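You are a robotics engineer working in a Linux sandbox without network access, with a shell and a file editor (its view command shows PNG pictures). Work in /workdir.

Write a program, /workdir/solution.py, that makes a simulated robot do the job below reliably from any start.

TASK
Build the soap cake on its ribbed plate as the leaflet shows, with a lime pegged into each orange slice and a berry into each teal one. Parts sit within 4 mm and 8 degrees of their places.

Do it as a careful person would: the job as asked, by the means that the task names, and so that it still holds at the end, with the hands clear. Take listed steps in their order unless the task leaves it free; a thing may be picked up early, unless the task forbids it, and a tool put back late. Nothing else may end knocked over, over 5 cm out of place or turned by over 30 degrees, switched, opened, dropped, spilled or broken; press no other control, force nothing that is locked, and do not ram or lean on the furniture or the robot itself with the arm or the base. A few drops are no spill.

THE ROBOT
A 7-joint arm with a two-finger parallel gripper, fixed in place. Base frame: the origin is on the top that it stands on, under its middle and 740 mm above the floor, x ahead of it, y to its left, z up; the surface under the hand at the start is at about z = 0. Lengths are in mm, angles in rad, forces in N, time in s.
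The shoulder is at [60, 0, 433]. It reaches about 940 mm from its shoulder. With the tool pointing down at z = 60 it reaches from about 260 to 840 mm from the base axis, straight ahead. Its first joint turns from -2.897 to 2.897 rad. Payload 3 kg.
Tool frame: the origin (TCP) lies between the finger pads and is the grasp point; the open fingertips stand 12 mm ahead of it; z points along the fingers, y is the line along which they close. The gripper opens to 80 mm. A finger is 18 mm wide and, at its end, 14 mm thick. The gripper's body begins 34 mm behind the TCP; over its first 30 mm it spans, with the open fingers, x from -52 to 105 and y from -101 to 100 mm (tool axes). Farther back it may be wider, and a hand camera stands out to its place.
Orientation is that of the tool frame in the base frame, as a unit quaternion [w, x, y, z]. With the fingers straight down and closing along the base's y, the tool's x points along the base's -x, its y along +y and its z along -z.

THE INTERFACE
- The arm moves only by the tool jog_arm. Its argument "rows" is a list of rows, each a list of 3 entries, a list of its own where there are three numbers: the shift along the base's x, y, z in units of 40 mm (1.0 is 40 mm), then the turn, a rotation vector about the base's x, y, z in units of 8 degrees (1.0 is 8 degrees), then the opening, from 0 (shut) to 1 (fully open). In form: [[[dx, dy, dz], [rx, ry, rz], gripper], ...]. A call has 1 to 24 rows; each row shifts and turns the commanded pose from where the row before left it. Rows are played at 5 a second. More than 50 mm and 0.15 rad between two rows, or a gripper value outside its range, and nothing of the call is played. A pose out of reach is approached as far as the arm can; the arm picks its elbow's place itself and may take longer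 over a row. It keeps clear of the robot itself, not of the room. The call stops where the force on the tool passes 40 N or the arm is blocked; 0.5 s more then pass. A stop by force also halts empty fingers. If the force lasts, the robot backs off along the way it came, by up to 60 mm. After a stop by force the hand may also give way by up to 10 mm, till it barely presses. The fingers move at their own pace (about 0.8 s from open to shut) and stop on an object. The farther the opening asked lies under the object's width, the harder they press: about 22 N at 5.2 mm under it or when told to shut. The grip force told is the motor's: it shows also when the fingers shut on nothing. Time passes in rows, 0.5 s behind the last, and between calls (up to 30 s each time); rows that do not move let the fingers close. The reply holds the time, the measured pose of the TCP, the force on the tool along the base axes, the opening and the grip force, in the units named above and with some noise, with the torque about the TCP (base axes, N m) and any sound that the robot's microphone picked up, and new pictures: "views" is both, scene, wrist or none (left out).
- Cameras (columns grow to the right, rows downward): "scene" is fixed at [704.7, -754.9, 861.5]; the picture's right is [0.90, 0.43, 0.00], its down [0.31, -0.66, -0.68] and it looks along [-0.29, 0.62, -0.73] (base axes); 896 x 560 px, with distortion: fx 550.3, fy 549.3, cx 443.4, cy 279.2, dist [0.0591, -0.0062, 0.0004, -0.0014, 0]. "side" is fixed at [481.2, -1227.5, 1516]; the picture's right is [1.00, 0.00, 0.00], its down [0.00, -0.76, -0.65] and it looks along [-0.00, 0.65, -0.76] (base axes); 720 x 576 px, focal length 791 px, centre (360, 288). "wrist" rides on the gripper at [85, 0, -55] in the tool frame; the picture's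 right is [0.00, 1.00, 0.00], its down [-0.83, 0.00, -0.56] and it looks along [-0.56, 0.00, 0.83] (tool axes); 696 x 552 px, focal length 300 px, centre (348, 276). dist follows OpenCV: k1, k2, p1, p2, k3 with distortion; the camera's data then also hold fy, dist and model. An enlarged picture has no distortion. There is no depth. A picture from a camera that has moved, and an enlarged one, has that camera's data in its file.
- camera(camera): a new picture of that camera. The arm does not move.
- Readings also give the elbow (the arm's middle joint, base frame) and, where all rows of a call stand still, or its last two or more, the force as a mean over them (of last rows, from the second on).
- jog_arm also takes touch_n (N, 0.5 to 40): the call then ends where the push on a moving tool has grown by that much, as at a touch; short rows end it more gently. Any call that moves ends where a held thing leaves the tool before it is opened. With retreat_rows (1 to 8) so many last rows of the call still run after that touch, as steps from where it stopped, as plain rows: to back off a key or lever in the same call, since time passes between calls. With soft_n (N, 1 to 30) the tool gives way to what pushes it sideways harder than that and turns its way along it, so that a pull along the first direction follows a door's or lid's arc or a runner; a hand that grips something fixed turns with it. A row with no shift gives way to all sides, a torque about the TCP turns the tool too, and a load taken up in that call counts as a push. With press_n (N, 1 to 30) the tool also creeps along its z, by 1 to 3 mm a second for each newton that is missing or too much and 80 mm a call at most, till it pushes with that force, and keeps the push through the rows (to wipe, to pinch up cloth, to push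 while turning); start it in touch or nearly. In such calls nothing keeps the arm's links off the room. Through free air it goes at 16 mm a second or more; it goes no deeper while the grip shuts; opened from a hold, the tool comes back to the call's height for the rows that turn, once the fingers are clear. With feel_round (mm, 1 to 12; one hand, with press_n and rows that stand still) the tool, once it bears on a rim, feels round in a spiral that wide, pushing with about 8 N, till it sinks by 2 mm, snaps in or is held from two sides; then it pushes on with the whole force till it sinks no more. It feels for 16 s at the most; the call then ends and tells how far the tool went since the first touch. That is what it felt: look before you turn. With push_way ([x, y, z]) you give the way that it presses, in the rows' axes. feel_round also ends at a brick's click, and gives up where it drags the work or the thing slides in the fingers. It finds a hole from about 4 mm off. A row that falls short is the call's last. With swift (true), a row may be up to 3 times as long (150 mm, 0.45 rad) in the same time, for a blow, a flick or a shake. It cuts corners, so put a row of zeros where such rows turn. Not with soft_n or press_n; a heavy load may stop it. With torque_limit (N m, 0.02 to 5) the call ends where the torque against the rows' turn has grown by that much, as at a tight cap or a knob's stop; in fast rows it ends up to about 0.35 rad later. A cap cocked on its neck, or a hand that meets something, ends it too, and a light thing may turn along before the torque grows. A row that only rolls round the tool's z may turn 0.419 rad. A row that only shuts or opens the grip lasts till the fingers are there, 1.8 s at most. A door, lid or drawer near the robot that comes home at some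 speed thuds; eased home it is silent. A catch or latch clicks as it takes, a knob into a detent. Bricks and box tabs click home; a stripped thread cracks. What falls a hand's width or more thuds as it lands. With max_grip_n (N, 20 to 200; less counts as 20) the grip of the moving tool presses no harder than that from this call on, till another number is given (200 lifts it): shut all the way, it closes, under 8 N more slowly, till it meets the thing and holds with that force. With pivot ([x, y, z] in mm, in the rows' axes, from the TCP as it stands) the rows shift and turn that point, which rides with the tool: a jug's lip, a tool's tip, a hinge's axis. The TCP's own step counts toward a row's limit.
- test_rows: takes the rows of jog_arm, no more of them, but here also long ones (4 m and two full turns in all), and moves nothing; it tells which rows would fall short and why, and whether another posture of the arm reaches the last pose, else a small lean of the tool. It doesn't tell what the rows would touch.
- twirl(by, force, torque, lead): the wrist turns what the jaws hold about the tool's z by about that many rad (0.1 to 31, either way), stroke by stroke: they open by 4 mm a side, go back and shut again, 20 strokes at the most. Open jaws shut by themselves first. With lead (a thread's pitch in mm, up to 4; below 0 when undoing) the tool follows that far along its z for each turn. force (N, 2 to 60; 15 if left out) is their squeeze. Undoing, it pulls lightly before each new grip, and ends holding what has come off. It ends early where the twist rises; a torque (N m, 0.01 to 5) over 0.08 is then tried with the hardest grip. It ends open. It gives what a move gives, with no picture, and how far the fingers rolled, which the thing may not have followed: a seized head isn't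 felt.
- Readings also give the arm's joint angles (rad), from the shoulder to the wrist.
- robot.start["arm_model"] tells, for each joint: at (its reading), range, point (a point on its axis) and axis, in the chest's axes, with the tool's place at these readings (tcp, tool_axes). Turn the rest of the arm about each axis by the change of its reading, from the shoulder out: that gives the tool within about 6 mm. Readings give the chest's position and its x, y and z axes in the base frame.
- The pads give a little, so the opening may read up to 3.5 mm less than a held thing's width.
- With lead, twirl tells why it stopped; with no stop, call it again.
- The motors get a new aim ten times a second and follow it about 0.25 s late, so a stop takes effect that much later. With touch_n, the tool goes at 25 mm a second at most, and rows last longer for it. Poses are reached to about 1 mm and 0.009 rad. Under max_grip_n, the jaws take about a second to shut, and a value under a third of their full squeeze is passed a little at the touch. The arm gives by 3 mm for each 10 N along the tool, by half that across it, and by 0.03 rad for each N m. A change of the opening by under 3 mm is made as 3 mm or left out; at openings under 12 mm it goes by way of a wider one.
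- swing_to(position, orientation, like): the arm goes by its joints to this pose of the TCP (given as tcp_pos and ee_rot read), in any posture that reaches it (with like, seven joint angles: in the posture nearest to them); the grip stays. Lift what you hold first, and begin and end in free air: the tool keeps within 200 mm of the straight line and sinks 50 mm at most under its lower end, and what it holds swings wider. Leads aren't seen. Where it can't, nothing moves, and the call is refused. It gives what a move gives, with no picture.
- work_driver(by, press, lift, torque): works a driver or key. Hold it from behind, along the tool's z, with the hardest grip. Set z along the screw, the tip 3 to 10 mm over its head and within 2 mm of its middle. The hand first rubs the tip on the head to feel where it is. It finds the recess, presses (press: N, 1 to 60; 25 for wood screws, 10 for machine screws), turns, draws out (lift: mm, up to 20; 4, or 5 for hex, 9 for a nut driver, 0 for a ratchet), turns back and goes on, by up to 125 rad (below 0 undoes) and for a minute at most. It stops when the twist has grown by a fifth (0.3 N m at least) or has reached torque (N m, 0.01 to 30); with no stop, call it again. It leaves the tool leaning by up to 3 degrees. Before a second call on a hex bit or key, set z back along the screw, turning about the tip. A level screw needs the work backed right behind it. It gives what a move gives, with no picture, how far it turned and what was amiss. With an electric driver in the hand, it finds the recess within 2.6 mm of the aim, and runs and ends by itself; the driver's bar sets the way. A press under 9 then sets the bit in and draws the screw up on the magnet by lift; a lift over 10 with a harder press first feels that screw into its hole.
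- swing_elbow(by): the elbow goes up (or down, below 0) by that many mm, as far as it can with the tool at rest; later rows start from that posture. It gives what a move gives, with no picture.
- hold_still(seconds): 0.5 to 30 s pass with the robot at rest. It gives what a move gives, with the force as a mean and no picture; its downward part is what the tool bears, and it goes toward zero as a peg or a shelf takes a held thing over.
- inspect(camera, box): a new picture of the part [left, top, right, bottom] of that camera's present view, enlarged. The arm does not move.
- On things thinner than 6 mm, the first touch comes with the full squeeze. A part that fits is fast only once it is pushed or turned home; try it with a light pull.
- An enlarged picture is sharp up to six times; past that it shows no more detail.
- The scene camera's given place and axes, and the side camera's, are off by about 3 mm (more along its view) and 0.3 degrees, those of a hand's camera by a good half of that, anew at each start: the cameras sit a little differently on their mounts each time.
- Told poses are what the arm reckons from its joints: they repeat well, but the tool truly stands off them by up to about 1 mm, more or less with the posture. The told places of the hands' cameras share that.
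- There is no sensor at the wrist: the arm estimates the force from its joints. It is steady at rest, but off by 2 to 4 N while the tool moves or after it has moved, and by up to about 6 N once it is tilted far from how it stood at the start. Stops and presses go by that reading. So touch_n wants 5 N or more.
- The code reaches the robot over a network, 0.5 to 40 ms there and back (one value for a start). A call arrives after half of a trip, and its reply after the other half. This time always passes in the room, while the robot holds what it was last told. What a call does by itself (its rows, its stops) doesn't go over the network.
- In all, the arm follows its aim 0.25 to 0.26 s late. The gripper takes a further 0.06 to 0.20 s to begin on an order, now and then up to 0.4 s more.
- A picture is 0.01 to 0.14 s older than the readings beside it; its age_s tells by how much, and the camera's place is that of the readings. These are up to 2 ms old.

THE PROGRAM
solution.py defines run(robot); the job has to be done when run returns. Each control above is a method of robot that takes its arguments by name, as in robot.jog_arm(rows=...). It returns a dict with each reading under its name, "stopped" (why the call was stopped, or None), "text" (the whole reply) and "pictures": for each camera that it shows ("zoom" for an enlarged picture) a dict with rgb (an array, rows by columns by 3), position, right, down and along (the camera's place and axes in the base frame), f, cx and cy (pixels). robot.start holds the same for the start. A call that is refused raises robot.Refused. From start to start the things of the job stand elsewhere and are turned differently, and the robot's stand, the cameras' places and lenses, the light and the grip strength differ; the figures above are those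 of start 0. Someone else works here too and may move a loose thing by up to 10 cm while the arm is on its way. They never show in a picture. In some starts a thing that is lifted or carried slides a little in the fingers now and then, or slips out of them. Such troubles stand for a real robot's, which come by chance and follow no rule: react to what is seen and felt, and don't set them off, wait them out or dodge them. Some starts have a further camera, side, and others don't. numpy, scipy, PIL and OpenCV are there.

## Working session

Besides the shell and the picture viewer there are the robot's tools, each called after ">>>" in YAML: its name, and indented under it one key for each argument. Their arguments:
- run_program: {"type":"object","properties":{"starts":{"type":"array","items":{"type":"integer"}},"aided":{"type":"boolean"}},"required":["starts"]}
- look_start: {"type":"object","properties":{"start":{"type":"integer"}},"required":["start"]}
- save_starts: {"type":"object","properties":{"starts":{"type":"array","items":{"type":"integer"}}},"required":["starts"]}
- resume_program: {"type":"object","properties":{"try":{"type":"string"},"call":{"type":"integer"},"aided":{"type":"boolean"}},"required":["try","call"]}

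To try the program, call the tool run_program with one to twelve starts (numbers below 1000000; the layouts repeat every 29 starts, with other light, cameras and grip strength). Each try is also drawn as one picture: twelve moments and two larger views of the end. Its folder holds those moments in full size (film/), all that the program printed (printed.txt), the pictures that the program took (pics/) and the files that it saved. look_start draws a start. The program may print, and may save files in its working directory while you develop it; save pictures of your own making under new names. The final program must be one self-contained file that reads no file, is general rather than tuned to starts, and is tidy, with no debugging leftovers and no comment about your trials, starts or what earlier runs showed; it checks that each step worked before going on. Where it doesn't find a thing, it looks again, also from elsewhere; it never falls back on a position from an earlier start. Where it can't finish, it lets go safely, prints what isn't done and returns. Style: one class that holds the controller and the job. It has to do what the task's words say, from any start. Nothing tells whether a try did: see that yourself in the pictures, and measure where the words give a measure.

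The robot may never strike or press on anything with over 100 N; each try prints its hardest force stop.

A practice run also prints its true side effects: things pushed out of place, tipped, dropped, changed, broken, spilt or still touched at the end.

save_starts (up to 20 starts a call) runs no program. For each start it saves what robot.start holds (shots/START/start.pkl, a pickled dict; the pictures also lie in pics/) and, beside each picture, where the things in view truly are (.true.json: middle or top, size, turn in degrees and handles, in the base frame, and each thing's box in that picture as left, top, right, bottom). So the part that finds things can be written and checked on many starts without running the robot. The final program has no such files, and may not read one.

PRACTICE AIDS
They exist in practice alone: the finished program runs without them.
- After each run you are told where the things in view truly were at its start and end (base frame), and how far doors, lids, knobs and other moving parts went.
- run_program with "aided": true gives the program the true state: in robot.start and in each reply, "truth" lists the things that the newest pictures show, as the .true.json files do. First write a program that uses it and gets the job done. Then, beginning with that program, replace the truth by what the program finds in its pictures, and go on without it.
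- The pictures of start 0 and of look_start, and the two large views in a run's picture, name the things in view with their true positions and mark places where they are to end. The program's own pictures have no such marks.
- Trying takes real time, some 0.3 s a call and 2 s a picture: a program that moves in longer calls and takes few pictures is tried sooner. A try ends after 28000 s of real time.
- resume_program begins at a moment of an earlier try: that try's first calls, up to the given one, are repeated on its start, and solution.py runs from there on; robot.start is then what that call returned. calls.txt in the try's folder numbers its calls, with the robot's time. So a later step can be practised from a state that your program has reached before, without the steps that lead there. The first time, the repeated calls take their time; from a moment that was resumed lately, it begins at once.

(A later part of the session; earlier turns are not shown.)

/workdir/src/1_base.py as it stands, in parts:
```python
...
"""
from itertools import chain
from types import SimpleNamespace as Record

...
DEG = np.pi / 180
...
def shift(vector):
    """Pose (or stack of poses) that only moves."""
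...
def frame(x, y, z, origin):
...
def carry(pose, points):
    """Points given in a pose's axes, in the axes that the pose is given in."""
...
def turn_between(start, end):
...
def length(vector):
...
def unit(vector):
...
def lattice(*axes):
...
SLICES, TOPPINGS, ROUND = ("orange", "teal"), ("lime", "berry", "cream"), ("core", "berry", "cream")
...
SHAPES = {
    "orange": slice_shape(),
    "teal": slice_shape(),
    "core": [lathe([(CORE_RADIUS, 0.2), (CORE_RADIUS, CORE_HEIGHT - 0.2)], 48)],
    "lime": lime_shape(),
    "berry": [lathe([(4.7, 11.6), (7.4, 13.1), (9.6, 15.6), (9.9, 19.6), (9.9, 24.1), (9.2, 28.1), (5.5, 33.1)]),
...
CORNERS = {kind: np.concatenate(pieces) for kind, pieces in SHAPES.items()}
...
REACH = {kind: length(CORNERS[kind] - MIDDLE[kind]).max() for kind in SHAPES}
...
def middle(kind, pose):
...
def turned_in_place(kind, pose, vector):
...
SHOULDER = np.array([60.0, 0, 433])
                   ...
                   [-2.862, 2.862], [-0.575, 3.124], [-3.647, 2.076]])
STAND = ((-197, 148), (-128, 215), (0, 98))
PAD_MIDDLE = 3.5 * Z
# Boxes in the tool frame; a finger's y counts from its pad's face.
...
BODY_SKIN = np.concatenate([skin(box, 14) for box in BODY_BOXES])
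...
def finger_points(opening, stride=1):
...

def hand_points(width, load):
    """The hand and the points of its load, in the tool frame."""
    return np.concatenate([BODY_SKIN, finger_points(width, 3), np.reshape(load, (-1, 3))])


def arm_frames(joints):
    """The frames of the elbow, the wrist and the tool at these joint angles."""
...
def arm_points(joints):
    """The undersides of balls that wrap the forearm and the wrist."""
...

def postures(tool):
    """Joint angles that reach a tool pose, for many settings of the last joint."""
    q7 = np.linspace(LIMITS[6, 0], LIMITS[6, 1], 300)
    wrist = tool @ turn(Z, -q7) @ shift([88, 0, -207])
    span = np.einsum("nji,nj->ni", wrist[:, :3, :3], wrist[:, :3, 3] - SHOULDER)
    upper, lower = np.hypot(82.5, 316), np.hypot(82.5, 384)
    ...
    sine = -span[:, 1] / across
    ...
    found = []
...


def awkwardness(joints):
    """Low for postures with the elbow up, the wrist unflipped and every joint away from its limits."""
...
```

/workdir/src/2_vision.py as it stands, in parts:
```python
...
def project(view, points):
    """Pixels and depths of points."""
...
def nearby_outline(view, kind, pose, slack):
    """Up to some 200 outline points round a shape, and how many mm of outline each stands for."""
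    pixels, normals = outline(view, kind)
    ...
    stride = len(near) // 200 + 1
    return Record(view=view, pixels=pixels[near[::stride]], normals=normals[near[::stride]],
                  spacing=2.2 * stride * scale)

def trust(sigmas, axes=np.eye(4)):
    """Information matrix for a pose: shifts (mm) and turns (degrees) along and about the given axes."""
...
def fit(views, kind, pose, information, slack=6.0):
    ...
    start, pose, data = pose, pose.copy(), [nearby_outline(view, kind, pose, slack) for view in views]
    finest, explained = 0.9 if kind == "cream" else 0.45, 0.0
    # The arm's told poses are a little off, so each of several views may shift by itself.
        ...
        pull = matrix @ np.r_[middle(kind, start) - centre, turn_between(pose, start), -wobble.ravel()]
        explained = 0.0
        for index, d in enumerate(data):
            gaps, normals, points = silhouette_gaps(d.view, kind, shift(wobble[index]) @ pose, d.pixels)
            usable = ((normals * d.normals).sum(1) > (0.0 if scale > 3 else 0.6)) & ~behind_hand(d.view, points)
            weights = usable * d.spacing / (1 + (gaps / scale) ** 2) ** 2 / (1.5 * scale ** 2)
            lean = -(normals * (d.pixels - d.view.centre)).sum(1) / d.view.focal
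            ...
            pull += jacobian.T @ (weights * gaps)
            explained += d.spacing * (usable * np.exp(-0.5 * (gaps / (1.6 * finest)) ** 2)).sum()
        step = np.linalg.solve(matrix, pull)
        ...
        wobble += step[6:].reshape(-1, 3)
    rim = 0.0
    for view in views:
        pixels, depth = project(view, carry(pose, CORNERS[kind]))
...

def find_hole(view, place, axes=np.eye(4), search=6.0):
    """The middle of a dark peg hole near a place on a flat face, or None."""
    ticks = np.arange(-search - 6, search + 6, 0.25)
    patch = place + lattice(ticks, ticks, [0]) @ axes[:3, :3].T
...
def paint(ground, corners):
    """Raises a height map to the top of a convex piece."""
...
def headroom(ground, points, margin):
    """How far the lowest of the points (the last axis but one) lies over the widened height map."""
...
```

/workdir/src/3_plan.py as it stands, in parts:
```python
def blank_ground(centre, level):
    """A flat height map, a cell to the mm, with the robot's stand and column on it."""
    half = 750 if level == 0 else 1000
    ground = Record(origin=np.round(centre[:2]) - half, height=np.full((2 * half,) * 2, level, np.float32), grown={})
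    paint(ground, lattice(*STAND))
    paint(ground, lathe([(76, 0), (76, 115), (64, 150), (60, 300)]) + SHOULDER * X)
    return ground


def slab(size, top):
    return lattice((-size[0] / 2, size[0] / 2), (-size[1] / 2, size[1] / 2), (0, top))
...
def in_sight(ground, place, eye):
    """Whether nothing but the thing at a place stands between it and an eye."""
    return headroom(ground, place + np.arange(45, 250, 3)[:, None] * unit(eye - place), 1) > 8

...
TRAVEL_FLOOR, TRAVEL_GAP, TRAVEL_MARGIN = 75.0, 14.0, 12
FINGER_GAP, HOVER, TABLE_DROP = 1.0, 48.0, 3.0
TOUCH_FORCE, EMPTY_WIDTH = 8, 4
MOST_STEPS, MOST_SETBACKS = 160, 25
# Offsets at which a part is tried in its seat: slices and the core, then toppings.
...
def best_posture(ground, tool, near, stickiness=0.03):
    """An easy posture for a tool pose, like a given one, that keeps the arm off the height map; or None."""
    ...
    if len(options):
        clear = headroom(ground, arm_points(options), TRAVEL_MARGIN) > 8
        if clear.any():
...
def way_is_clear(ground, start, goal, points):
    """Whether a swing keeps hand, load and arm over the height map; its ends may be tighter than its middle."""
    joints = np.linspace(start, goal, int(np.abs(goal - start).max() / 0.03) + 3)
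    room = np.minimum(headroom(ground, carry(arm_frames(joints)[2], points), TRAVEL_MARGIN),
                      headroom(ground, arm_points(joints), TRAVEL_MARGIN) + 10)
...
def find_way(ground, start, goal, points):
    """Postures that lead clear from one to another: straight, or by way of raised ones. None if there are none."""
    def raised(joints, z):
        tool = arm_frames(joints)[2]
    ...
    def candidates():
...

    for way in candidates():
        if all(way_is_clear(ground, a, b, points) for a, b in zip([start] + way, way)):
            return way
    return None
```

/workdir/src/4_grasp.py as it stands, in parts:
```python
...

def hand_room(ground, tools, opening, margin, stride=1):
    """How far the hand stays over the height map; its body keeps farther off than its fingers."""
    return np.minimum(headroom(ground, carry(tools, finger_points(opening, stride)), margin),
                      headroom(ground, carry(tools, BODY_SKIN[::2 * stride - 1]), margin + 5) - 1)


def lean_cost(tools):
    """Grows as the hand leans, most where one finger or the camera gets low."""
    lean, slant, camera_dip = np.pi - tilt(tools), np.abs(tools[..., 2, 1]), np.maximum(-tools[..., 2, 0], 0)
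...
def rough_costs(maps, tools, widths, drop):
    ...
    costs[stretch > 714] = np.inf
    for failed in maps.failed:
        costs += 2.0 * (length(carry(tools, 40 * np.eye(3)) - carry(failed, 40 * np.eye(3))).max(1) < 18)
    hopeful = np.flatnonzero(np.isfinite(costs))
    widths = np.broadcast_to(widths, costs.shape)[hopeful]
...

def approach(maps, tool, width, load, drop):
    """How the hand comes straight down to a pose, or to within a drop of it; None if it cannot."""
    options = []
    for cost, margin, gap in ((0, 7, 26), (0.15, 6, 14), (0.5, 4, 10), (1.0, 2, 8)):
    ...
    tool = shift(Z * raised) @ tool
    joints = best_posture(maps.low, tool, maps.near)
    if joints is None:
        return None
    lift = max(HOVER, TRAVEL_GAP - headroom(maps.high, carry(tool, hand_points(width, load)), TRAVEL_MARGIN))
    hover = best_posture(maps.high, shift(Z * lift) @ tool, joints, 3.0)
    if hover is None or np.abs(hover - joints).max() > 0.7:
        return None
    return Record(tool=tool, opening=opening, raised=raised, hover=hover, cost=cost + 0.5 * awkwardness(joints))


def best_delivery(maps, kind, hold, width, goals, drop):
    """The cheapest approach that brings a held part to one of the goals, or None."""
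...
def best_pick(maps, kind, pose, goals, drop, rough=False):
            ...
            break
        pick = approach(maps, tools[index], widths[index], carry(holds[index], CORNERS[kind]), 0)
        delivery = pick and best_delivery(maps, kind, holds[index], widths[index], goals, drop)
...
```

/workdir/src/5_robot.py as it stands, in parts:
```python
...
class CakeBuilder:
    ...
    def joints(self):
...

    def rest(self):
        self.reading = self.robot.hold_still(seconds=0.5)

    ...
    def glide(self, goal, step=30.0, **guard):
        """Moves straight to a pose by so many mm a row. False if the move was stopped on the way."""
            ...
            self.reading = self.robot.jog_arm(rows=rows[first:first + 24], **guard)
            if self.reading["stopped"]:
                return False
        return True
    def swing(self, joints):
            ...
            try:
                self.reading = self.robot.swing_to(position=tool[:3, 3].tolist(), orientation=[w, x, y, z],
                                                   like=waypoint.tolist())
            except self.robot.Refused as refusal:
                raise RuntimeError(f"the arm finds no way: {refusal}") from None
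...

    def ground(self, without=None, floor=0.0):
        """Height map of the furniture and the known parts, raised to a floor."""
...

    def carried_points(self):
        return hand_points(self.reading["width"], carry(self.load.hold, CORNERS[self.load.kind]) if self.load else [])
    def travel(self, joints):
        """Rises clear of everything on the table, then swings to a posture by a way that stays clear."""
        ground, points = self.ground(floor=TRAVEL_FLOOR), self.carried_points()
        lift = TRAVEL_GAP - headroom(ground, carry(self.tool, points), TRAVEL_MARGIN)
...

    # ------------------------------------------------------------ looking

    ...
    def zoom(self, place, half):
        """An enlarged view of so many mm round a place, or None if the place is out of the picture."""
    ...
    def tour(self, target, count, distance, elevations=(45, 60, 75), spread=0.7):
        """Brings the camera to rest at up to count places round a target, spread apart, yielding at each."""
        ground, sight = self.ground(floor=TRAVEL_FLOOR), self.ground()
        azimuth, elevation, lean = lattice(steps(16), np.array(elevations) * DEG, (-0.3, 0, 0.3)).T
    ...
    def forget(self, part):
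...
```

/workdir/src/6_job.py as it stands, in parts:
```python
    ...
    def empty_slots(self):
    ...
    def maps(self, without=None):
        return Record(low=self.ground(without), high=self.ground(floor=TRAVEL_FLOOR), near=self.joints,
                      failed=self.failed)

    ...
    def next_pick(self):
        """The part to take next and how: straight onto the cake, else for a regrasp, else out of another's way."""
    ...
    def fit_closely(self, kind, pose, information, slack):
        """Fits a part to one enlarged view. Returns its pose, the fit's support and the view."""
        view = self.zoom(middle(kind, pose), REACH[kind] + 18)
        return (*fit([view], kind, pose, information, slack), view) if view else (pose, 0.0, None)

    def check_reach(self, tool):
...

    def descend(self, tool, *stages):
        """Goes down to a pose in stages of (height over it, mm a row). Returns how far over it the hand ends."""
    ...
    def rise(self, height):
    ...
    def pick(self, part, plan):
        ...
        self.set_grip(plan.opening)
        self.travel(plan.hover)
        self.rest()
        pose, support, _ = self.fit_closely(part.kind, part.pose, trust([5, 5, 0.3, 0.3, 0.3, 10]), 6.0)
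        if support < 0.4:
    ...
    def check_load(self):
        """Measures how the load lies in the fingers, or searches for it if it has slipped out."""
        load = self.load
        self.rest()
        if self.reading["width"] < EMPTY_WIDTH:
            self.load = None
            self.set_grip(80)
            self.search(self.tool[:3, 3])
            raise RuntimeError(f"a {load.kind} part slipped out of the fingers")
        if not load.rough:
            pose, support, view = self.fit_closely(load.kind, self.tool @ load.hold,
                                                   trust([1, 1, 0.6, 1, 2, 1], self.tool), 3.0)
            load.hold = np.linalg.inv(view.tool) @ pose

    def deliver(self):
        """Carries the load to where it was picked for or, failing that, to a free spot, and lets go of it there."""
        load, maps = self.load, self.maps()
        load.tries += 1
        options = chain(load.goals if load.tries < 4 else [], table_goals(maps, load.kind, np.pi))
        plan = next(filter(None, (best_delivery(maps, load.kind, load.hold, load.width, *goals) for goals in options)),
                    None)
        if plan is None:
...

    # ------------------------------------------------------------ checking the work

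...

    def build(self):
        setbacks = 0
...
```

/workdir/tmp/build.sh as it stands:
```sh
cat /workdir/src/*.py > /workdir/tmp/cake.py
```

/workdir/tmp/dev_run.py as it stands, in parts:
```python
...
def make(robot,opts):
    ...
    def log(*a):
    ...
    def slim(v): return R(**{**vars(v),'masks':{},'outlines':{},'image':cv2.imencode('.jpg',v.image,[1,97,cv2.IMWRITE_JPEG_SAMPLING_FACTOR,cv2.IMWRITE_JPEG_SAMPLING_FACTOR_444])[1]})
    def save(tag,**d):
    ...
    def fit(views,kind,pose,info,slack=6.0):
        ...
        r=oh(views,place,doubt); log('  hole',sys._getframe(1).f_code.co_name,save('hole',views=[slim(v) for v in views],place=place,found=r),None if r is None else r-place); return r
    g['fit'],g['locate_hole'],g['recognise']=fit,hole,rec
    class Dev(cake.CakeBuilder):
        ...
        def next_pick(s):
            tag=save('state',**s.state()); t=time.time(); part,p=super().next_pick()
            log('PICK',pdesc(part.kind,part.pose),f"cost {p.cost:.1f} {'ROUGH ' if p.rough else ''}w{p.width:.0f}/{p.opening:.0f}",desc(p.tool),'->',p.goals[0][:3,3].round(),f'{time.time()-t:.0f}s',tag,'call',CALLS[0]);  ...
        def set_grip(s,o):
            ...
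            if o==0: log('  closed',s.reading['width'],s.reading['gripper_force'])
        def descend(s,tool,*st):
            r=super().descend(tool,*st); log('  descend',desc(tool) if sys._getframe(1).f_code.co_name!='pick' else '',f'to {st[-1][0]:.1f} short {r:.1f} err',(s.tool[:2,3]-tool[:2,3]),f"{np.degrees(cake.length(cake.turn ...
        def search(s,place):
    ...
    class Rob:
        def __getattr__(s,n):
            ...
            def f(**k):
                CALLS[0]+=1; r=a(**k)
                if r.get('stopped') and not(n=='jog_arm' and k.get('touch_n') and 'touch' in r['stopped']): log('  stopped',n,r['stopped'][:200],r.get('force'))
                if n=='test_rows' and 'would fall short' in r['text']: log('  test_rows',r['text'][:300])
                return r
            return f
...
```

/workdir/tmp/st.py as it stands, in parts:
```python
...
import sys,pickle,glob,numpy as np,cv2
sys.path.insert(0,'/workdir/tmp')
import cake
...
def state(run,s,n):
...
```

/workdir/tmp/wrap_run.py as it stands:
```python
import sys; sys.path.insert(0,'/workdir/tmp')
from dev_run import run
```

```bash
cd /workdir; cat > tmp/ed.py <<'E'
def sub(f,a,b,n=1):
    p='/workdir/src/'+f; s=open(p).read()
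    assert s.count(a)>=1,(f,a[:60]); assert n==0 or s.count(a)==n,(f,s.count(a),a[:60])
    open(p,'w').write(s.replace(a,b))
def between(f,a,z,b):
    """replace from the start of a up to (not including) z"""
    p='/workdir/src/'+f; s=open(p).read(); i=s.index(a); j=s.index(z,i+1) if z else len(s)
    open(p,'w').write(s[:i]+b+s[j:])
E
cp -r src tmp/src_013; python3 - <<'E'
import sys; sys.path.insert(0,'/workdir/tmp')
from ed import *
f='1_base.py'
sub(f,"STAND = ((-197, 148), (-128, 215), (0, 98))\n","""# The robot stands on a slab that overhangs its foot.
STAND_BOXES = np.array([((-197, 148), (-128, 215), (65, 98)), ((-182, 133), (-113, 200), (0, 65))])
BODY_GAP = 11
""")
sub(f,'''def postures(tool):''','''def column_distance(points):
    return np.hypot(length(points[..., :2] - SHOULDER[:2]), np.maximum(points[..., 2] - SHOULDER[2], 0))


def body_room(points):
    """How far the nearest of the points (the last axis but one) lies from the robot's stand and column."""
    room = column_distance(points) - np.interp(points[..., 2], (115, 150), (78, 68))
    for box in STAND_BOXES:
        room = np.minimum(room, length(points - np.clip(points, *box.T)))
    return room.min(-1)


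def arm_is_free(joints):
    """Whether a posture keeps the arm off the stand and its wrist well away from the column."""
    cheeks = carry(arm_frames(joints)[1], [(0, 75, 0), (0, -75, 0)])
    return (column_distance(cheeks).min(-1) > 200) & (body_room(arm_points(joints)) > BODY_GAP)


def postures(tool):''')
f='2_vision.py'
sub(f,'''"""Up to some 200 outline points round a shape, and how many mm of outline each stands for."""''','''"""Up to some 200 outline points round a shape, and how many pixels of outline each stands for."""''')
sub(f,'''    return Record(view=view, pixels=pixels[near[::stride]], normals=normals[near[::stride]],
                  spacing=2.2 * stride * scale)''','''    return Record(view=view, pixels=pixels[near[::stride]], normals=normals[near[::stride]], spacing=2.2 * stride,
                  scale=scale)''')
sub(f,"finest, explained = 0.9 if kind == \"cream\" else 0.45, 0.0","finest = 0.9 if kind == \"cream\" else 0.45")
sub(f,"        explained = 0.0\n","")
sub(f,"weights = usable * d.spacing / (1","weights = usable * d.spacing * d.scale / (1")
sub(f,"explained += d.spacing * (usable","d.explained = d.spacing * (usable")
between(f,"    rim = 0.0\n","\n\ndef find_hole",'''    hulls = [cv2.convexHull(project(view, carry(pose, CORNERS[kind]))[0].astype(np.float32)) for view in views]
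    return pose, np.mean([d.explained / cv2.arcLength(hull, True) for d, hull in zip(data, hulls)])
''')
f='3_plan.py'
between(f,"def blank_ground","def slab",'''def blank_ground(centre, level):
    """A flat height map, a cell to the mm."""
    half = 750 if level == 0 else 1000
    return Record(origin=np.round(centre[:2]) - half, height=np.full((2 * half,) * 2, level, np.float32), grown={})


''')
sub(f,'''    return headroom(ground, place + np.arange(45, 250, 3)[:, None] * unit(eye - place), 1) > 8''','''    ray = place + np.arange(45, 250, 3)[:, None] * unit(eye - place)
    return min(headroom(ground, ray, 1), body_room(ray)) > 8''')
sub(f,"MOST_STEPS, MOST_SETBACKS = 160, 25","MOST_STEPS, MOST_SETBACKS = 200, 14")
sub(f,"clear = headroom(ground, arm_points(options), TRAVEL_MARGIN) > 8","clear = (headroom(ground, arm_points(options), TRAVEL_MARGIN) > 8) & arm_is_free(options)")
between(f,"    room = np.minimum(headroom(ground, carry(arm_frames","    def raised",'''    points = carry(arm_frames(joints)[2], points)
    room = np.min([headroom(ground, points, TRAVEL_MARGIN), body_room(points) - BODY_GAP,
                   headroom(ground, arm_points(joints), TRAVEL_MARGIN) + 10], 0)
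    return room.min() > min(4, room[0] - 2, room[-1] - 2) and arm_is_free(joints[3:-3]).all()


def clear_ways(ground, start, goal, points):
    """Lists of postures that lead clear from one to another: straight, or by way of raised ones."""
''')
between(f,"    for way in candidates():","\n\n# ---",'''    for way in candidates():
        if all(way_is_clear(ground, a, b, points) for a, b in zip([start] + way, way)):
            yield way
''') if False else sub(f,'''            return way
    return None
''','''            yield way
''')
sub(f,"np.linspace(start, goal, int(np.abs(goal - start).max() / 0.03) + 3)","np.linspace(start, goal, int(np.abs(goal - start).max() / 0.03) + 7)")
f='4_grasp.py'
between(f,"def hand_room","def lean_cost",'''def hand_room(ground, tools, opening, margin, stride=1):
    """How far the hand stays over the height map; its body keeps farther off than its fingers."""
    fingers, body = carry(tools, finger_points(opening, stride)), carry(tools, BODY_SKIN[::2 * stride - 1])
    room = np.minimum(headroom(ground, fingers, margin), headroom(ground, body, margin + 5) - 1)
    return np.where(np.minimum(body_room(fingers), body_room(body)) > BODY_GAP, room, -np.inf)


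''')
between(f,"    for failed in maps.failed:","    hopeful =",'''    misgivings = sum(np.maximum(4 - length(carry(tools, 40 * np.eye(3)) - carry(failed, 40 * np.eye(3))).max(1) / 5, 0)
                     for failed in maps.failed)
    costs += np.where(misgivings < 7, misgivings, np.inf)
''')
between(f,"def approach","    options = []",'''def way_out(maps, tool, opening, load, slants):
    """The shift from a pose to a hover over it: straight up or, beside the stand, slanting away. None if blocked."""
    points = hand_points(opening, load)
    lift = max(HOVER, TRAVEL_GAP - headroom(maps.high, carry(tool, points), TRAVEL_MARGIN))
    aside = unit(np.cross(tool[:3, 1], Z))
    for slant in slants:
        way = lift * (Z + slant * aside * np.sign(aside @ (tool[:3, 3] - SHOULDER)))
        path = carry(shift(np.linspace(0.1, 1, 8)[:, None] * way) @ tool, points)
        if body_room(path).min() > BODY_GAP and (not slant or headroom(maps.low, path, 3).min() > FINGER_GAP
                                                 and headroom(maps.high, path[-1], TRAVEL_MARGIN) > 4):
            return way
    return None


def approach(maps, tool, width, load, drop, slants=(0,)):
    """How the hand comes down to a pose, or to within a drop of it; None if it cannot."""
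''')
between(f,"    joints = best_posture(maps.low, tool, maps.near)","def best_delivery",'''    joints = best_posture(maps.low, tool, maps.near)
    way = None if joints is None else way_out(maps, tool, opening, load, slants)
    hover = None if way is None else best_posture(maps.high, shift(way) @ tool, joints, 3.0)
    if hover is None or np.abs(hover - joints).max() > 0.7:
        return None
    return Record(tool=tool, opening=opening, raised=raised, way=way, hover=hover,
                  cost=cost + 0.5 * awkwardness(joints) + length(way[:2]) / way[2])


''')
sub(f,"carry(holds[index], CORNERS[kind]), 0)","carry(holds[index], CORNERS[kind]), 0, SLANTS)")
sub('3_plan.py',"TOUCH_FORCE, EMPTY_WIDTH = 8, 4\n","SLANTS = (0, 0.25, 0.6, 1.2)\nTOUCH_FORCE, EMPTY_WIDTH = 8, 4\n")
f='5_robot.py'
sub(f,'''    def rest(self):
        self.reading = self.robot.hold_still(seconds=0.5)''','''    def rest(self, seconds=0.5):
        self.reading = self.robot.hold_still(seconds=seconds)''')
between(f,"            try:\n                self.reading = self.robot.swing_to","            if self.reading[\"stopped\"]:\n                raise",'''            self.reading = self.robot.swing_to(position=tool[:3, 3].tolist(), orientation=[w, x, y, z],
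                                               like=waypoint.tolist())
''')
between(f,"    def ground(self","    def carried_points",'''    def ground(self, without=None):
        """Height map of the furniture and the known parts."""
        ground = Record(origin=self.furniture.origin, height=self.furniture.height.copy(), grown={})
        for part in self.parts:
            if part is not without:
                for piece in SHAPES[part.kind]:
                    paint(ground, carry(part.pose, piece))
        return ground

    def airspace(self):
        """Height map that the travelling arm stays over: it also clears the stand and parts not yet found."""
        ground = self.ground()
        np.maximum(ground.height, TRAVEL_FLOOR, out=ground.height)
        paint(ground, lattice(*STAND_BOXES[0]))
        return ground

''')
between(f,"        ground, points = self.ground(floor=TRAVEL_FLOOR), self.carried_points()","    # ------------------------------------------------------------ looking",'''        ground, points = self.airspace(), self.carried_points()
        lift = TRAVEL_GAP - headroom(ground, carry(self.tool, points), TRAVEL_MARGIN)
        if lift > 3 and not self.glide(shift(Z * min(lift, 300)) @ self.tool) and self.load:
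            raise RuntimeError(self.reading["stopped"])
        for refusals in range(5):
            for way in islice(clear_ways(ground, self.joints, joints, points), refusals, refusals + 1):
                with suppress(self.robot.Refused):
                    for waypoint in way:
                        self.swing(waypoint)
                    return
        raise RuntimeError("no clear way for the arm")

''')
sub(f,"self.ground(floor=TRAVEL_FLOOR), self.ground()","self.airspace(), self.ground()")
sub('1_base.py',"from itertools import chain\n","from contextlib import suppress\nfrom itertools import chain, islice\n")
f='6_job.py'
sub(f,'''        return Record(low=self.ground(without), high=self.ground(floor=TRAVEL_FLOOR), near=self.joints,
                      failed=self.failed)''','''        return Record(low=self.ground(without), high=self.airspace(), near=self.joints, failed=self.failed)''')
between(f,"    def descend(self","    def deliver",'''    def descend(self, tool, stages, way=Z):
        """Goes down to a pose in stages of (height over it, mm a row). Returns how far over it the hand ends."""
        for height, step in stages:
            if not self.glide(shift(way * height / way[2]) @ tool, step, touch_n=TOUCH_FORCE):
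                break
        return self.tool[2, 3] - tool[2, 3]

    def withdraw(self, way):
        self.glide(shift(way) @ self.tool, 12)

    def hover(self, plan):
        try:
            self.travel(plan.hover)
        except RuntimeError:
            if not self.reading["stopped"]:
                self.failed.append(plan.tool)
            raise

    def pick(self, part, plan):
        """Looks at a part from above, takes it and lifts it."""
        self.set_grip(plan.opening)
        self.hover(plan)
        self.rest()
        pose, support = self.fit_closely(part.kind, part.pose, trust([5, 5, 0.3, 0.3, 0.3, 10]), 6.0)
        if support < 0.4:
            self.forget(part)
            self.search(part.pose[:3, 3])
            raise RuntimeError(f"a {part.kind} part is not where it was")
        moved, part.pose = length(middle(part.kind, pose) - middle(part.kind, part.pose)), pose
        tool = pose @ np.linalg.inv(plan.hold)
        if moved > 3 or length(turn_between(tool, plan.tool)) > 8 * DEG and part.kind not in ROUND:
            raise RuntimeError(f"a {part.kind} part has shifted")
        self.check_reach(tool)
        short = self.descend(tool, ((35, 5), (6, 3), (0, 1.5)), plan.way)
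        if short < 2.5:
            self.set_grip(0)
        self.forget(part)
        width = self.reading["width"]
        if short >= 2.5 or width < EMPTY_WIDTH or abs(width + 1.5 - plan.width) > 4 and not plan.rough:
            self.failed.append(tool)
            self.set_grip(plan.opening)
            self.withdraw(plan.way)
            self.search(pose[:3, 3])
            raise RuntimeError(f"the fingers missed a {part.kind} part")
        hold = np.linalg.inv(self.tool) @ pose
        hold[1, 3] = plan.hold[1, 3]
        self.load = Record(kind=part.kind, hold=hold, width=plan.width, gauge=width, rough=plan.rough, tries=0,
                           goals=[(plan.goals, plan.drop + 2)])
        self.withdraw(plan.way)
        self.check_load()

    def check_load(self):
        """Measures how the load lies in the fingers, or searches for it if it has slipped out."""
        load = self.load
        self.rest()
        if abs(self.reading["width"] - load.gauge) > 1.5:
            self.rest(2.0)
        load.gauge = self.reading["width"]
        if load.gauge < EMPTY_WIDTH:
            self.load, place = None, self.tool[:3, 3]
            self.set_grip(80)
            self.search(place)
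            raise RuntimeError(f"a {load.kind} part slipped out of the fingers")
        pose = self.tool @ load.hold
        view = None if load.rough else self.zoom(middle(load.kind, pose), REACH[load.kind] + 18)
        if view:
            load.hold = np.linalg.inv(view.tool) @ fit_in_hand(view, load.kind, view.tool @ load.hold)

''')
sub(f,'''        """Fits a part to one enlarged view. Returns its pose, the fit's support and the view."""''','''        """Fits a part to one enlarged view. Returns its pose and the fit's support."""''')
sub(f,"return (*fit([view], kind, pose, information, slack), view) if view else (pose, 0.0, None)","return fit([view], kind, pose, information, slack) if view else (pose, 0.0)")
sub(f,"pose, support, _ = self.fit_closely","pose, support = self.fit_closely")
sub(f,"            self.travel(plan.hover)\n        finally:","            self.hover(plan)\n        finally:")
sub(f,'''        self.load = None
        self.rise(HOVER)''','''        self.load = None
        self.withdraw(Z * HOVER)''')
between(f,"        load = self.load\n        tool = goal @","    # ------------------------------------------------------------ checking",'''        load = self.load
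        entry = max(-headroom(ground, carry(goal, CORNERS[load.kind]), 4), raised)
        axes = goal if load.kind in SLICES else upright_axes(self.tool)
        self.check_reach(shift(Z * raised) @ goal @ np.linalg.inv(load.hold))
        for nudge in nudges:
            tool = shift(axes[:3, :2] @ nudge) @ goal @ np.linalg.inv(load.hold)
            stages = [(height, step) for height, step in ((entry + 9, 5), (entry + 3, 2))
                      if height < self.tool[2, 3] - tool[2, 3] + 1]
            short = self.descend(tool, stages + [(raised or -0.7, 1.5)])
            seated = short < (9.5 if load.kind in TOPPINGS else raised + 1.6) or nudge is nudges[-1] and short < 5
            if seated and abs(self.reading["width"] - load.gauge) < 1.5:
                return
            self.withdraw(Z * 4)
            self.check_load()
        self.failed.append(tool)
        self.withdraw(Z * HOVER)
        raise RuntimeError(f"a {load.kind} part does not go into its place")

''')
sub('2_vision.py','''def find_hole(view''','''def fit_in_hand(view, kind, pose):
    """The pose of a held part: about as it was, unless it fits clearly better slid down or swung between the pads."""
    axes = upright_axes(view.tool)
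    firm, support = fit([view], kind, pose, trust([1, 1, 0.6, 1, 2, 1], axes), 3.0)
    guesses = [shift(-Z * drop) @ turned_in_place(kind, pose, axes[:3, 1] * swing * DEG)
               for drop, swing in ((0, 0), (4, 0), (9, 0), (2, 15), (2, -15))]
    fits = [fit([view], kind, guess, trust([2, 1, 5, 1, 8, 1], axes), 4.0) for guess in guesses]
    return max(fits + [(firm, support + 0.06)], key=lambda pair: pair[1])[0]


def find_hole(view''')
sub('1_base.py','''def hand_points(''','''def upright_axes(tool):
    """Axes with z up and y along the line on which the fingers close."""
    return frame(np.cross(tool[:3, 1], Z), tool[:3, 1], Z, (0, 0, 0))


def hand_points(''')
between(f,"    def build(self)",None,'''    def let_go(self):
        """Puts a load down where that is safe, else straight below, and lifts the hand clear."""
        for _ in range(2):
            if self.load:
                self.load.goals = []
                with suppress(RuntimeError):
                    self.deliver()
        if self.load:
            self.glide(shift(-Z * self.tool[2, 3]) @ self.tool, 1.5, touch_n=TOUCH_FORCE)
            self.set_grip(self.reading["width"] + 12)
        self.withdraw(Z * HOVER)

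    def build(self):
        """Works step by step until the cake is complete, or until setback follows setback with no progress."""
        setbacks, fewest = 0, np.inf
        for _ in range(MOST_STEPS):
            try:
                if self.step():
                    print("The cake is complete.")
                    return
            except RuntimeError as setback:
                print(f"Setback: {setback}.")
                setbacks += 1
            if self.slots and len(self.empty_slots()) < fewest:
                setbacks, fewest = 0, len(self.empty_slots())
            if setbacks > MOST_SETBACKS:
                break
        self.let_go()
        print("Not done:", ", ".join(slot.kind for slot in self.empty_slots()) or "the cake could not be checked")
''')
E
python3 - <<'E'
p='/workdir/tmp/dev_run.py'; s=open(p).read()
s=s.replace("""    g['fit'],g['locate_hole'],g['recognise']=fit,hole,rec""","""    ohand=cake.fit_in_hand
    def hand(view,kind,pose):
        inner[0]+=1
        try: r=ohand(view,kind,pose); sup=of([view],kind,r,np.eye(6)*1e6,1.0)[1]
        finally: inner[0]-=1
        A=view.tool[:3,:3]
        log('  fit check_load',kind,save('hand',views=[slim(view)],kind=kind,before=pose,after=r),'d',A.T@(cake.middle(kind,r)-cake.middle(kind,pose)),'r',A.T@np.degrees(cake.turn_between(pose,r)),f'sup {sup:.2f}'); return r
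    g['fit'],g['locate_hole'],g['recognise'],g['fit_in_hand']=fit,hole,rec,hand""")
s=s.replace("""def descend(s,tool,*st):
            r=super().descend(tool,*st);""","""def descend(s,tool,st,*a):
            r=super().descend(tool,st,*a);""")
s=s.replace("""CALLS[0]+=1; r=a(**k)
""","""CALLS[0]+=1
                try: r=a(**k)
                except robot.Refused as e: log('  REFUSED',n,str(e)[:60],B[0].joints.round(2).tolist(),np.round(k.get('like',0),2).tolist()); raise
""")
s=s.replace("""'->',p.goals""","""f'way {p.way[:2].round()}' if p.way[:2].any() else '','->',p.goals""")
open(p,'w').write(s)
E
sh tmp/build.sh; cp tmp/wrap_run.py solution.py; cat tmp/sim.py; python3 - <<'E'
import sys; sys.path.insert(0,'/workdir/tmp')
from st import *
b=state('013',9,19); part,p=b.next_pick(); print(list(clear_ways(b.airspace(),b.joints,p.hover,b.carried_points()))[:2])
E
```

```text
"""offline plan simulation on saved surveys"""
from ev import *
import os
def state(s):
    f=f'/workdir/tmp/state{s}.pkl'
    if os.path.exists(f): return pickle.load(open(f,'rb'))
    d=load(s); corr,centre=pickle.load(open(f'/workdir/tmp/cal{s}.pkl','rb'))
    b=CakeBuilder.__new__(CakeBuilder); b.correction=corr; b.parts=[]
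    b.plate=d.plate.copy(); b.plate[:2,3]=centre[:2]; b.slots=cake_slots(b.plate); b.map_furniture(d.wide,b.plate[:3,3])
    for x in d.spots:
        for v in x.views: v.camera=v.told@corr
        if len(x.views)>1 and b.missing(x.kind):
            T,sup=recognise([blanked(v,b.known(x.kind)) for v in x.views],x.kind,x.place)
            if sup>.45: b.parts.append(Record(kind=x.kind,pose=T,support=sup))
    for k,t,p,e,dt,dy in compare(s,b.parts):
        if abs(e).max()>2 or abs(dt)>3 or abs(dy)>2 or p.support<.6: print('   ',s,k,t['centre'],t['tilt'],e,round(dt,1),round(dy,1),p and round(p.support,2))
    st=dict(plate=b.plate,mat=b.mat,leaflet=b.leaflet,furniture=b.furniture,parts=b.parts); pickle.dump(st,open(f,'wb')); return st
def builder(st):
    b=CakeBuilder.__new__(CakeBuilder); vars(b).update(st); b.slots=cake_slots(b.plate); b.failed=[]; b.load=None
    b.reading={'joint angles':[0,0,0,2.4,0,.7,0]}; return b
def desc(T): return f"lean {180-np.degrees(tilt(T)):.0f} cam {np.degrees(np.arcsin(T[2,0])):.0f} sl {np.degrees(np.arcsin(T[2,1])):.0f}"
def simulate(s,st,thr=1.2):
    b=builder(st); T0=time.time(); n=0; idle=0
    while b.empty_slots() and idle<7:
        n+=1; t0=time.time()
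        if all(p.kind!=b.empty_slots()[0].kind for p in b.loose_parts()):
            sl=b.empty_slots()[0]; print('   missing',sl.kind); b.parts.append(Record(kind=sl.kind,pose=sl.pose)); continue
        try: part,pick=b.next_pick()
        except RuntimeError as e: print('   FAIL',e,[(p.pose[:3,3].round(),int(np.degrees(tilt(p.pose)))) for p in b.loose_parts() if p.kind==b.empty_slots()[0].kind]); break
        b.forget(part); d=best_delivery(b.maps(),part.kind,pick.hold,pick.width,pick.goals,pick.drop)
        new=Record(kind=part.kind,pose=d.goal); cake=any(sits_in(new,sl) for sl in b.slots)
        idle=0 if cake else idle+1
        if pick.cost>3 or not cake or time.time()-t0>8:
            print(f"   {part.kind} {part.pose[:3,3].round()} t{np.degrees(tilt(part.pose)):.0f} cost {pick.cost:.1f} {"ROUGH" if pick.rough else ""} w{pick.width:.0f}/{pick.opening:.0f} [{desc(pick.tool)}] -> {'cake' if cake else d.goal[:3,3].round()} t{np.degrees(tilt(d.goal)):.0f} [{desc(d.tool)}] up {d.raised:.1f} {time.time()-t0:.1f}s")
        if not cake and d.goal[2,3]<45:
            r=min(RESTS[part.kind],key=lambda r:abs(tilt(r)-tilt(d.goal)))
            if abs(tilt(r)-tilt(d.goal))>.05: new.pose=resting_poses(part.kind,r,middle(part.kind,d.goal)[None]*[1,1,0]+9*Z)[0]
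        b.parts.append(new); b.reading['joint angles']=d.hover
    print(s,'moves',n,'left',len(b.empty_slots()),round(time.time()-T0),'s',flush=True)
if __name__=='__main__':
    for s in (map(int,sys.argv[1:]) if sys.argv[1:] else surveys()): simulate(s,state(s))
[[array([-1.29,  0.03, -0.35,  2.8 , -2.7 , -0.43,  0.69]), array([-1.3 , -0.2 ,  0.  ,  2.4 ,  0.  ,  0.94,  0.69]), array([ 0.43, -0.2 ,  0.  ,  2.4 ,  0.  ,  0.94, -0.26]), array([ 0.29,  0.74,  0.2 ,  1.32, -0.15,  1.09, -0.28]), array([ 0.31,  1.04,  0.16,  1.29, -0.19,  0.83, -0.26])]]
```

```bash
cd /workdir/tmp; rm -f state*.pkl; sed -i 's/-> {.cake. if cake/way {pick.way.round()} -> {'"'"'cake'"'"' if cake/' sim.py; (timeout 560 python3 sim.py 1 2 12 21 24 27 > s1.txt 2>&1 &  timeout 560 python3 sim.py 0 6 7 17 22 28 > s2.txt 2>&1; wait); cat s1.txt s2.txt
```

```text
    1 teal [577.0, 405.0, 24.0] 14 [-1.62  2.73 -0.36] -0.1 0.3 0.74
   orange [834. 328.   5.] t17 cost 7.4  w54/80 [lean 41 cam 39 sl 12] way [ 0.  0. 90.] -> cake t0 [lean 53 cam 53 sl 0] up 0.0 0.9s
   orange [865. 212.   8.] t0 cost 3.6  w54/80 [lean 38 cam 38 sl 0] way [ 0.  0. 81.] -> cake t0 [lean 38 cam 38 sl 0] up 0.0 0.7s
   lime [172. -67.   9.] t0 cost 4.8  w46/72 [lean 45 cam 45 sl -0] way [20.  1. 79.] -> [506.  45.  53.] t0 [lean 45 cam 45 sl 0] up 1.7 1.3s
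   lime [175.  11.   0.] t0 cost 3.8 ROUGH w29/55 [lean 52 cam 52 sl 0] way [24.  4. 99.] -> [570. 282.   9.] t0 [lean 52 cam 52 sl 0] up 0.0 4.1s
   berry [409. -31.   9.] t0 cost 1.0  w20/30 [lean 0 cam 0 sl 0] way [ 0.  0. 80.] -> cake t0 [lean 0 cam 0 sl 0] up 0.0 8.3s
   berry [192.  63.  10.] t90 cost 4.8  w33/59 [lean 45 cam 45 sl -0] way [ 0.  0. 89.] -> [587. 282.  19.] t90 [lean 45 cam 45 sl 0] up 0.0 9.6s
   berry [587. 282.  19.] t90 cost 3.5  w20/46 [lean 30 cam -30 sl 0] way [ 0.  0. 80.] -> cake t0 [lean 60 cam 60 sl 0] up 0.0 1.4s
1 moves 21 left 0 54 s
    2 lime [465.0, -133.0, 25.0] 0 [-20.57 -18.64  -8.01] 95.3 -69.4 0.93
   orange [884. 211.   8.] t0 cost 4.4 ROUGH w58/80 [lean 30 cam 30 sl 0] way [ 0.  0. 81.] -> [565. 266.   9.] t0 [lean 30 cam 30 sl 0] up 0.0 1.8s
   teal [772. 398.   4.] t16 cost 5.7  w53/79 [lean 23 cam 23 sl 6] way [ 0.  0. 90.] -> cake t0 [lean 38 cam 38 sl 0] up 0.0 3.2s
   core [834. 323.   7.] t15 cost 4.1  w54/80 [lean 31 cam 30 sl 5] way [ 0.  0. 89.] -> cake t0 [lean 45 cam 45 sl 0] up 0.0 0.7s
   lime [ 428. -153.   18.] t95 cost 2.9  w32/40 [lean 7 cam 4 sl -5] way [ 0.  0. 80.] -> [581. 275.  17.] t92 [lean 2 cam 0 sl -2] up 0.0 3.6s
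   lime [581. 275.  17.] t92 cost 6.1  w46/72 [lean 54 cam 54 sl 0] way [ 0.  0. 82.] -> [506.  45.  53.] t0 [lean 38 cam -38 sl 0] up 7.7 1.3s
   lime [160. -79.   9.] t0 cost 4.7 ROUGH w40/54 [lean 45 cam 45 sl -0] way [ 62.  -0. 103.] -> [ 325. -309.    9.] t0 [lean 45 cam 45 sl -0] up 0.0 4.0s
   missing lime
   berry [503. -61.   9.] t0 cost 0.3  w20/46 [lean 0 cam 0 sl -0] way [ 0.  0. 80.] -> cake t0 [lean 0 cam 0 sl 0] up 0.0 10.3s
   berry [ 395. -223.    9.] t0 cost 0.6  w20/46 [lean 0 cam -0 sl 0] way [ 0.  0. 80.] -> cake t0 [lean 0 cam 0 sl 0] up 0.2 11.1s
   cream [ 262. -186.   35.] t122 cost 2.0  w32/58 [lean 40 cam 40 sl -0] way [ 0.  0. 80.] -> [559. 297.  11.] t48 [lean 35 cam -34 sl -0] up 0.0 34.3s
2 moves 23 left 0 95 s
   teal [801. 357.   6.] t15 cost 4.2  w54/80 [lean 31 cam 30 sl 2] way [ 0.  0. 90.] -> [570. 286.   9.] t0 [lean 45 cam 45 sl 0] up 0.0 16.5s
   lime [179. -38.   9.] t0 cost 4.7  w46/72 [lean 45 cam 45 sl -0] way [20. -6. 86.] -> [506.  44.  53.] t0 [lean 45 cam 45 sl 0] up 1.7 1.4s
   berry [403. -26.   9.] t0 cost 0.4  w20/34 [lean 8 cam 8 sl 0] way [ 0.  0. 79.] -> [570. 286.   9.] t0 [lean 8 cam 8 sl 0] up 0.0 3.8s
   lime [424. -42.  18.] t93 cost 2.1  w32/46 [lean 4 cam -3 sl 3] way [ 0.  0. 80.] -> [ 326. -288.   17.] t92 [lean 8 cam -7 sl 2] up 0.0 2.9s
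   lime [ 326. -288.   17.] t92 cost 6.1  w46/72 [lean 54 cam 54 sl 0] way [ 0.  0. 82.] -> [424. 128.  53.] t0 [lean 38 cam -38 sl 0] up 7.7 1.0s
   berry [507. -68.   9.] t0 cost 0.3  w20/46 [lean 0 cam -0 sl -0] way [ 0.  0. 80.] -> cake t0 [lean 0 cam 0 sl 0] up 0.0 8.5s
   berry [ 161. -169.   19.] t90 cost 3.6  w33/59 [lean 38 cam 38 sl -0] way [ 0.  0. 80.] -> [582. 274.  19.] t90 [lean 38 cam 38 sl 0] up 0.0 8.1s
   berry [582. 274.  19.] t90 cost 3.5  w20/46 [lean 30 cam -30 sl 0] way [ 0.  0. 80.] -> cake t0 [lean 60 cam 60 sl 0] up 0.0 1.3s
12 moves 24 left 0 78 s
    21 lime [473.0, -131.0, 16.0] 93 [-1.78 -0.27  0.36] 3.7 0 1.01
   orange [836. 326.   6.] t20 cost 6.1  w54/80 [lean 40 cam 37 sl 14] way [ 0.  0. 90.] -> cake t0 [lean 53 cam 53 sl 0] up 0.0 0.7s
   lime [ 505. -144.    9.] t0 cost 5.1  w13/21 [lean 52 cam 52 sl 0] way [ 0.  0. 80.] -> cake t0 [lean 53 cam 53 sl 0] up 0.0 1.1s
   lime [ 456. -128.   18.] t97 cost 2.0  w46/60 [lean 4 cam -1 sl 4] way [ 0.  0. 81.] -> [585. 269.  17.] t92 [lean 6 cam -6 sl 0] up 0.0 3.6s
   lime [585. 269.  17.] t92 cost 6.1  w46/72 [lean 54 cam 54 sl 0] way [ 0.  0. 82.] -> [506.  44.  53.] t0 [lean 38 cam -38 sl 0] up 7.7 1.3s
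   lime [234.  49.   7.] t86 cost 3.5  w32/42 [lean 9 cam 8 sl 4] way [ 0.  0. 88.] -> [585. 269.  17.] t92 [lean 23 cam 22 sl -2] up 2.5 4.1s
   lime [585. 269.  17.] t92 cost 6.1  w46/72 [lean 54 cam 54 sl 0] way [ 0.  0. 82.] -> [506.  44.  53.] t0 [lean 38 cam -38 sl 0] up 7.7 1.3s
   lime [166. -37.   1.] t0 cost 4.8 ROUGH w14/40 [lean 45 cam 45 sl 0] way [ 58. -10.  99.] -> [574. 280.   9.] t0 [lean 45 cam 45 sl 0] up 0.0 4.6s
   berry [404.  -4.  44.] t179 cost 3.2  w20/34 [lean 22 cam -22 sl 0] way [ 0.  0. 78.] -> [563. 291.  24.] t102 [lean 56 cam 56 sl 0] up 0.0 3.9s
   berry [557. 280.  19.] t90 cost 3.5  w20/46 [lean 37 cam 37 sl -0] way [ 0.  0. 80.] -> cake t0 [lean 53 cam -53 sl -0] up 0.0 1.0s
21 moves 24 left 0 55 s
   teal [197. 227.   7.] t14 cost 3.0  w53/79 [lean 29 cam 25 sl -13] way [10. 20. 89.] -> cake t0 [lean 22 cam 22 sl 0] up 0.0 1.4s
   berry [ 486. -264.    9.] t0 cost 0.5  w20/46 [lean 0 cam 0 sl 0] way [ 0.  0. 80.] -> cake t0 [lean 0 cam 0 sl 0] up 0.0 11.6s
0 moves 18 left 0 40 s
   orange [882. 215.   9.] t0 cost 5.0  w53/79 [lean 37 cam 37 sl 0] way [ 0.  0. 80.] -> cake t0 [lean 38 cam 38 sl 0] up 0.0 0.7s
   teal [558. -63.   9.] t0 cost 0.6  w54/80 [lean 0 cam -0 sl -0] way [ 0.  0. 80.] -> [565. 276.   9.] t0 [lean 0 cam 0 sl 0] up 0.0 11.4s
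   lime [213. -16.  25.] t127 cost 1.2 ROUGH w34/48 [lean 8 cam -8 sl 0] way [ 0.  0. 89.] -> [663. 187.  33.] t127 [lean 8 cam -8 sl 0] up 0.0 3.5s
   lime [663. 187.  33.] t127 cost 2.5  w46/72 [lean 24 cam 22 sl -8] way [ 0.  0. 80.] -> [581. 270.  17.] t92 [lean 13 cam -13 sl 0] up 0.0 3.0s
   lime [581. 270.  17.] t92 cost 6.1  w46/72 [lean 54 cam 54 sl 0] way [ 0.  0. 82.] -> [423. 127.  53.] t0 [lean 38 cam -38 sl 0] up 7.7 1.0s
   berry [ 380. -240.    9.] t0 cost 0.3  w20/46 [lean 0 cam 0 sl -0] way [ 0.  0. 80.] -> cake t0 [lean 0 cam 0 sl 0] up 0.0 12.5s
   berry [430. -60.   9.] t0 cost 1.1  w20/46 [lean 0 cam 0 sl -0] way [ 0.  0. 80.] -> cake t0 [lean 0 cam 0 sl 0] up 0.0 8.5s
6 moves 22 left 0 71 s
   teal [222.  85.   9.] t0 cost 1.3  w54/80 [lean 0 cam -0 sl 0] way [ 0.  0. 80.] -> [ 393. -156.    9.] t0 [lean 0 cam 0 sl 0] up 0.0 14.8s
   berry [ 425. -633.    9.] t0 cost 0.3  w20/46 [lean 0 cam -0 sl 0] way [ 0.  0. 79.] -> cake t0 [lean 0 cam 0 sl 0] up 0.0 10.1s
   berry [ 369. -532.   13.] t0 cost 0.4  w20/46 [lean 0 cam 0 sl -0] way [ 0.  0. 76.] -> cake t0 [lean 0 cam 0 sl 0] up 0.0 9.3s
   berry [ 166. -536.    9.] t0 cost 0.6  w20/46 [lean 0 cam -0 sl 0] way [ 0.  0. 80.] -> cake t0 [lean 0 cam 0 sl 0] up 0.6 8.1s
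   berry [ 371. -355.   18.] t90 cost 3.0  w33/43 [lean 15 cam 15 sl 0] way [ 0.  0. 81.] -> [388.  -9.  19.] t90 [lean 15 cam 15 sl -0] up 0.0 11.3s
   berry [388.  -9.  19.] t90 cost 3.4  w20/46 [lean 45 cam 45 sl -0] way [ 0.  0. 80.] -> cake t0 [lean 45 cam -45 sl 0] up 0.0 1.2s
7 moves 20 left 0 74 s
```

```bash
cd /workdir; python3 - <<'E'
import sys; sys.path.insert(0,'/workdir/tmp')
from ed import *
between('1_base.py','def body_room','def arm_is_free','''def body_room(points):
    """How far, up to 50 mm, the nearest of the points (the last axis but one) lies from the robot's own body."""
    room, near = np.full(points.shape[:-1], 50.0), points[..., 0] < STAND_BOXES[0, 0, 1] + 50
    points = points[near]
    room[near] = np.min([column_distance(points) - np.interp(points[:, 2], (115, 150), (78, 68))]
                        + [length(points - np.clip(points, *box.T)) for box in STAND_BOXES], 0)
    return np.minimum(room.min(-1), 50)


''')
E
sh tmp/build.sh; cd tmp; timeout 100 python3 sim.py 12
```

```text
   teal [801. 357.   6.] t15 cost 4.2  w54/80 [lean 31 cam 30 sl 2] way [ 0.  0. 90.] -> [570. 286.   9.] t0 [lean 45 cam 45 sl 0] up 0.0 8.6s
   lime [179. -38.   9.] t0 cost 4.7  w46/72 [lean 45 cam 45 sl -0] way [20. -6. 86.] -> [506.  44.  53.] t0 [lean 45 cam 45 sl 0] up 1.7 1.1s
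   berry [403. -26.   9.] t0 cost 0.4  w20/34 [lean 8 cam 8 sl 0] way [ 0.  0. 79.] -> [570. 286.   9.] t0 [lean 8 cam 8 sl 0] up 0.0 2.4s
   lime [424. -42.  18.] t93 cost 2.1  w32/46 [lean 4 cam -3 sl 3] way [ 0.  0. 80.] -> [ 326. -288.   17.] t92 [lean 8 cam -7 sl 2] up 0.0 2.1s
   lime [ 326. -288.   17.] t92 cost 6.1  w46/72 [lean 54 cam 54 sl 0] way [ 0.  0. 82.] -> [424. 128.  53.] t0 [lean 38 cam -38 sl 0] up 7.7 0.9s
   berry [ 161. -169.   19.] t90 cost 3.6  w33/59 [lean 38 cam 38 sl -0] way [ 0.  0. 80.] -> [582. 274.  19.] t90 [lean 38 cam 38 sl 0] up 0.0 5.0s
   berry [582. 274.  19.] t90 cost 3.5  w20/46 [lean 30 cam -30 sl 0] way [ 0.  0. 80.] -> cake t0 [lean 60 cam 60 sl 0] up 0.0 1.0s
12 moves 24 left 0 50 s
```

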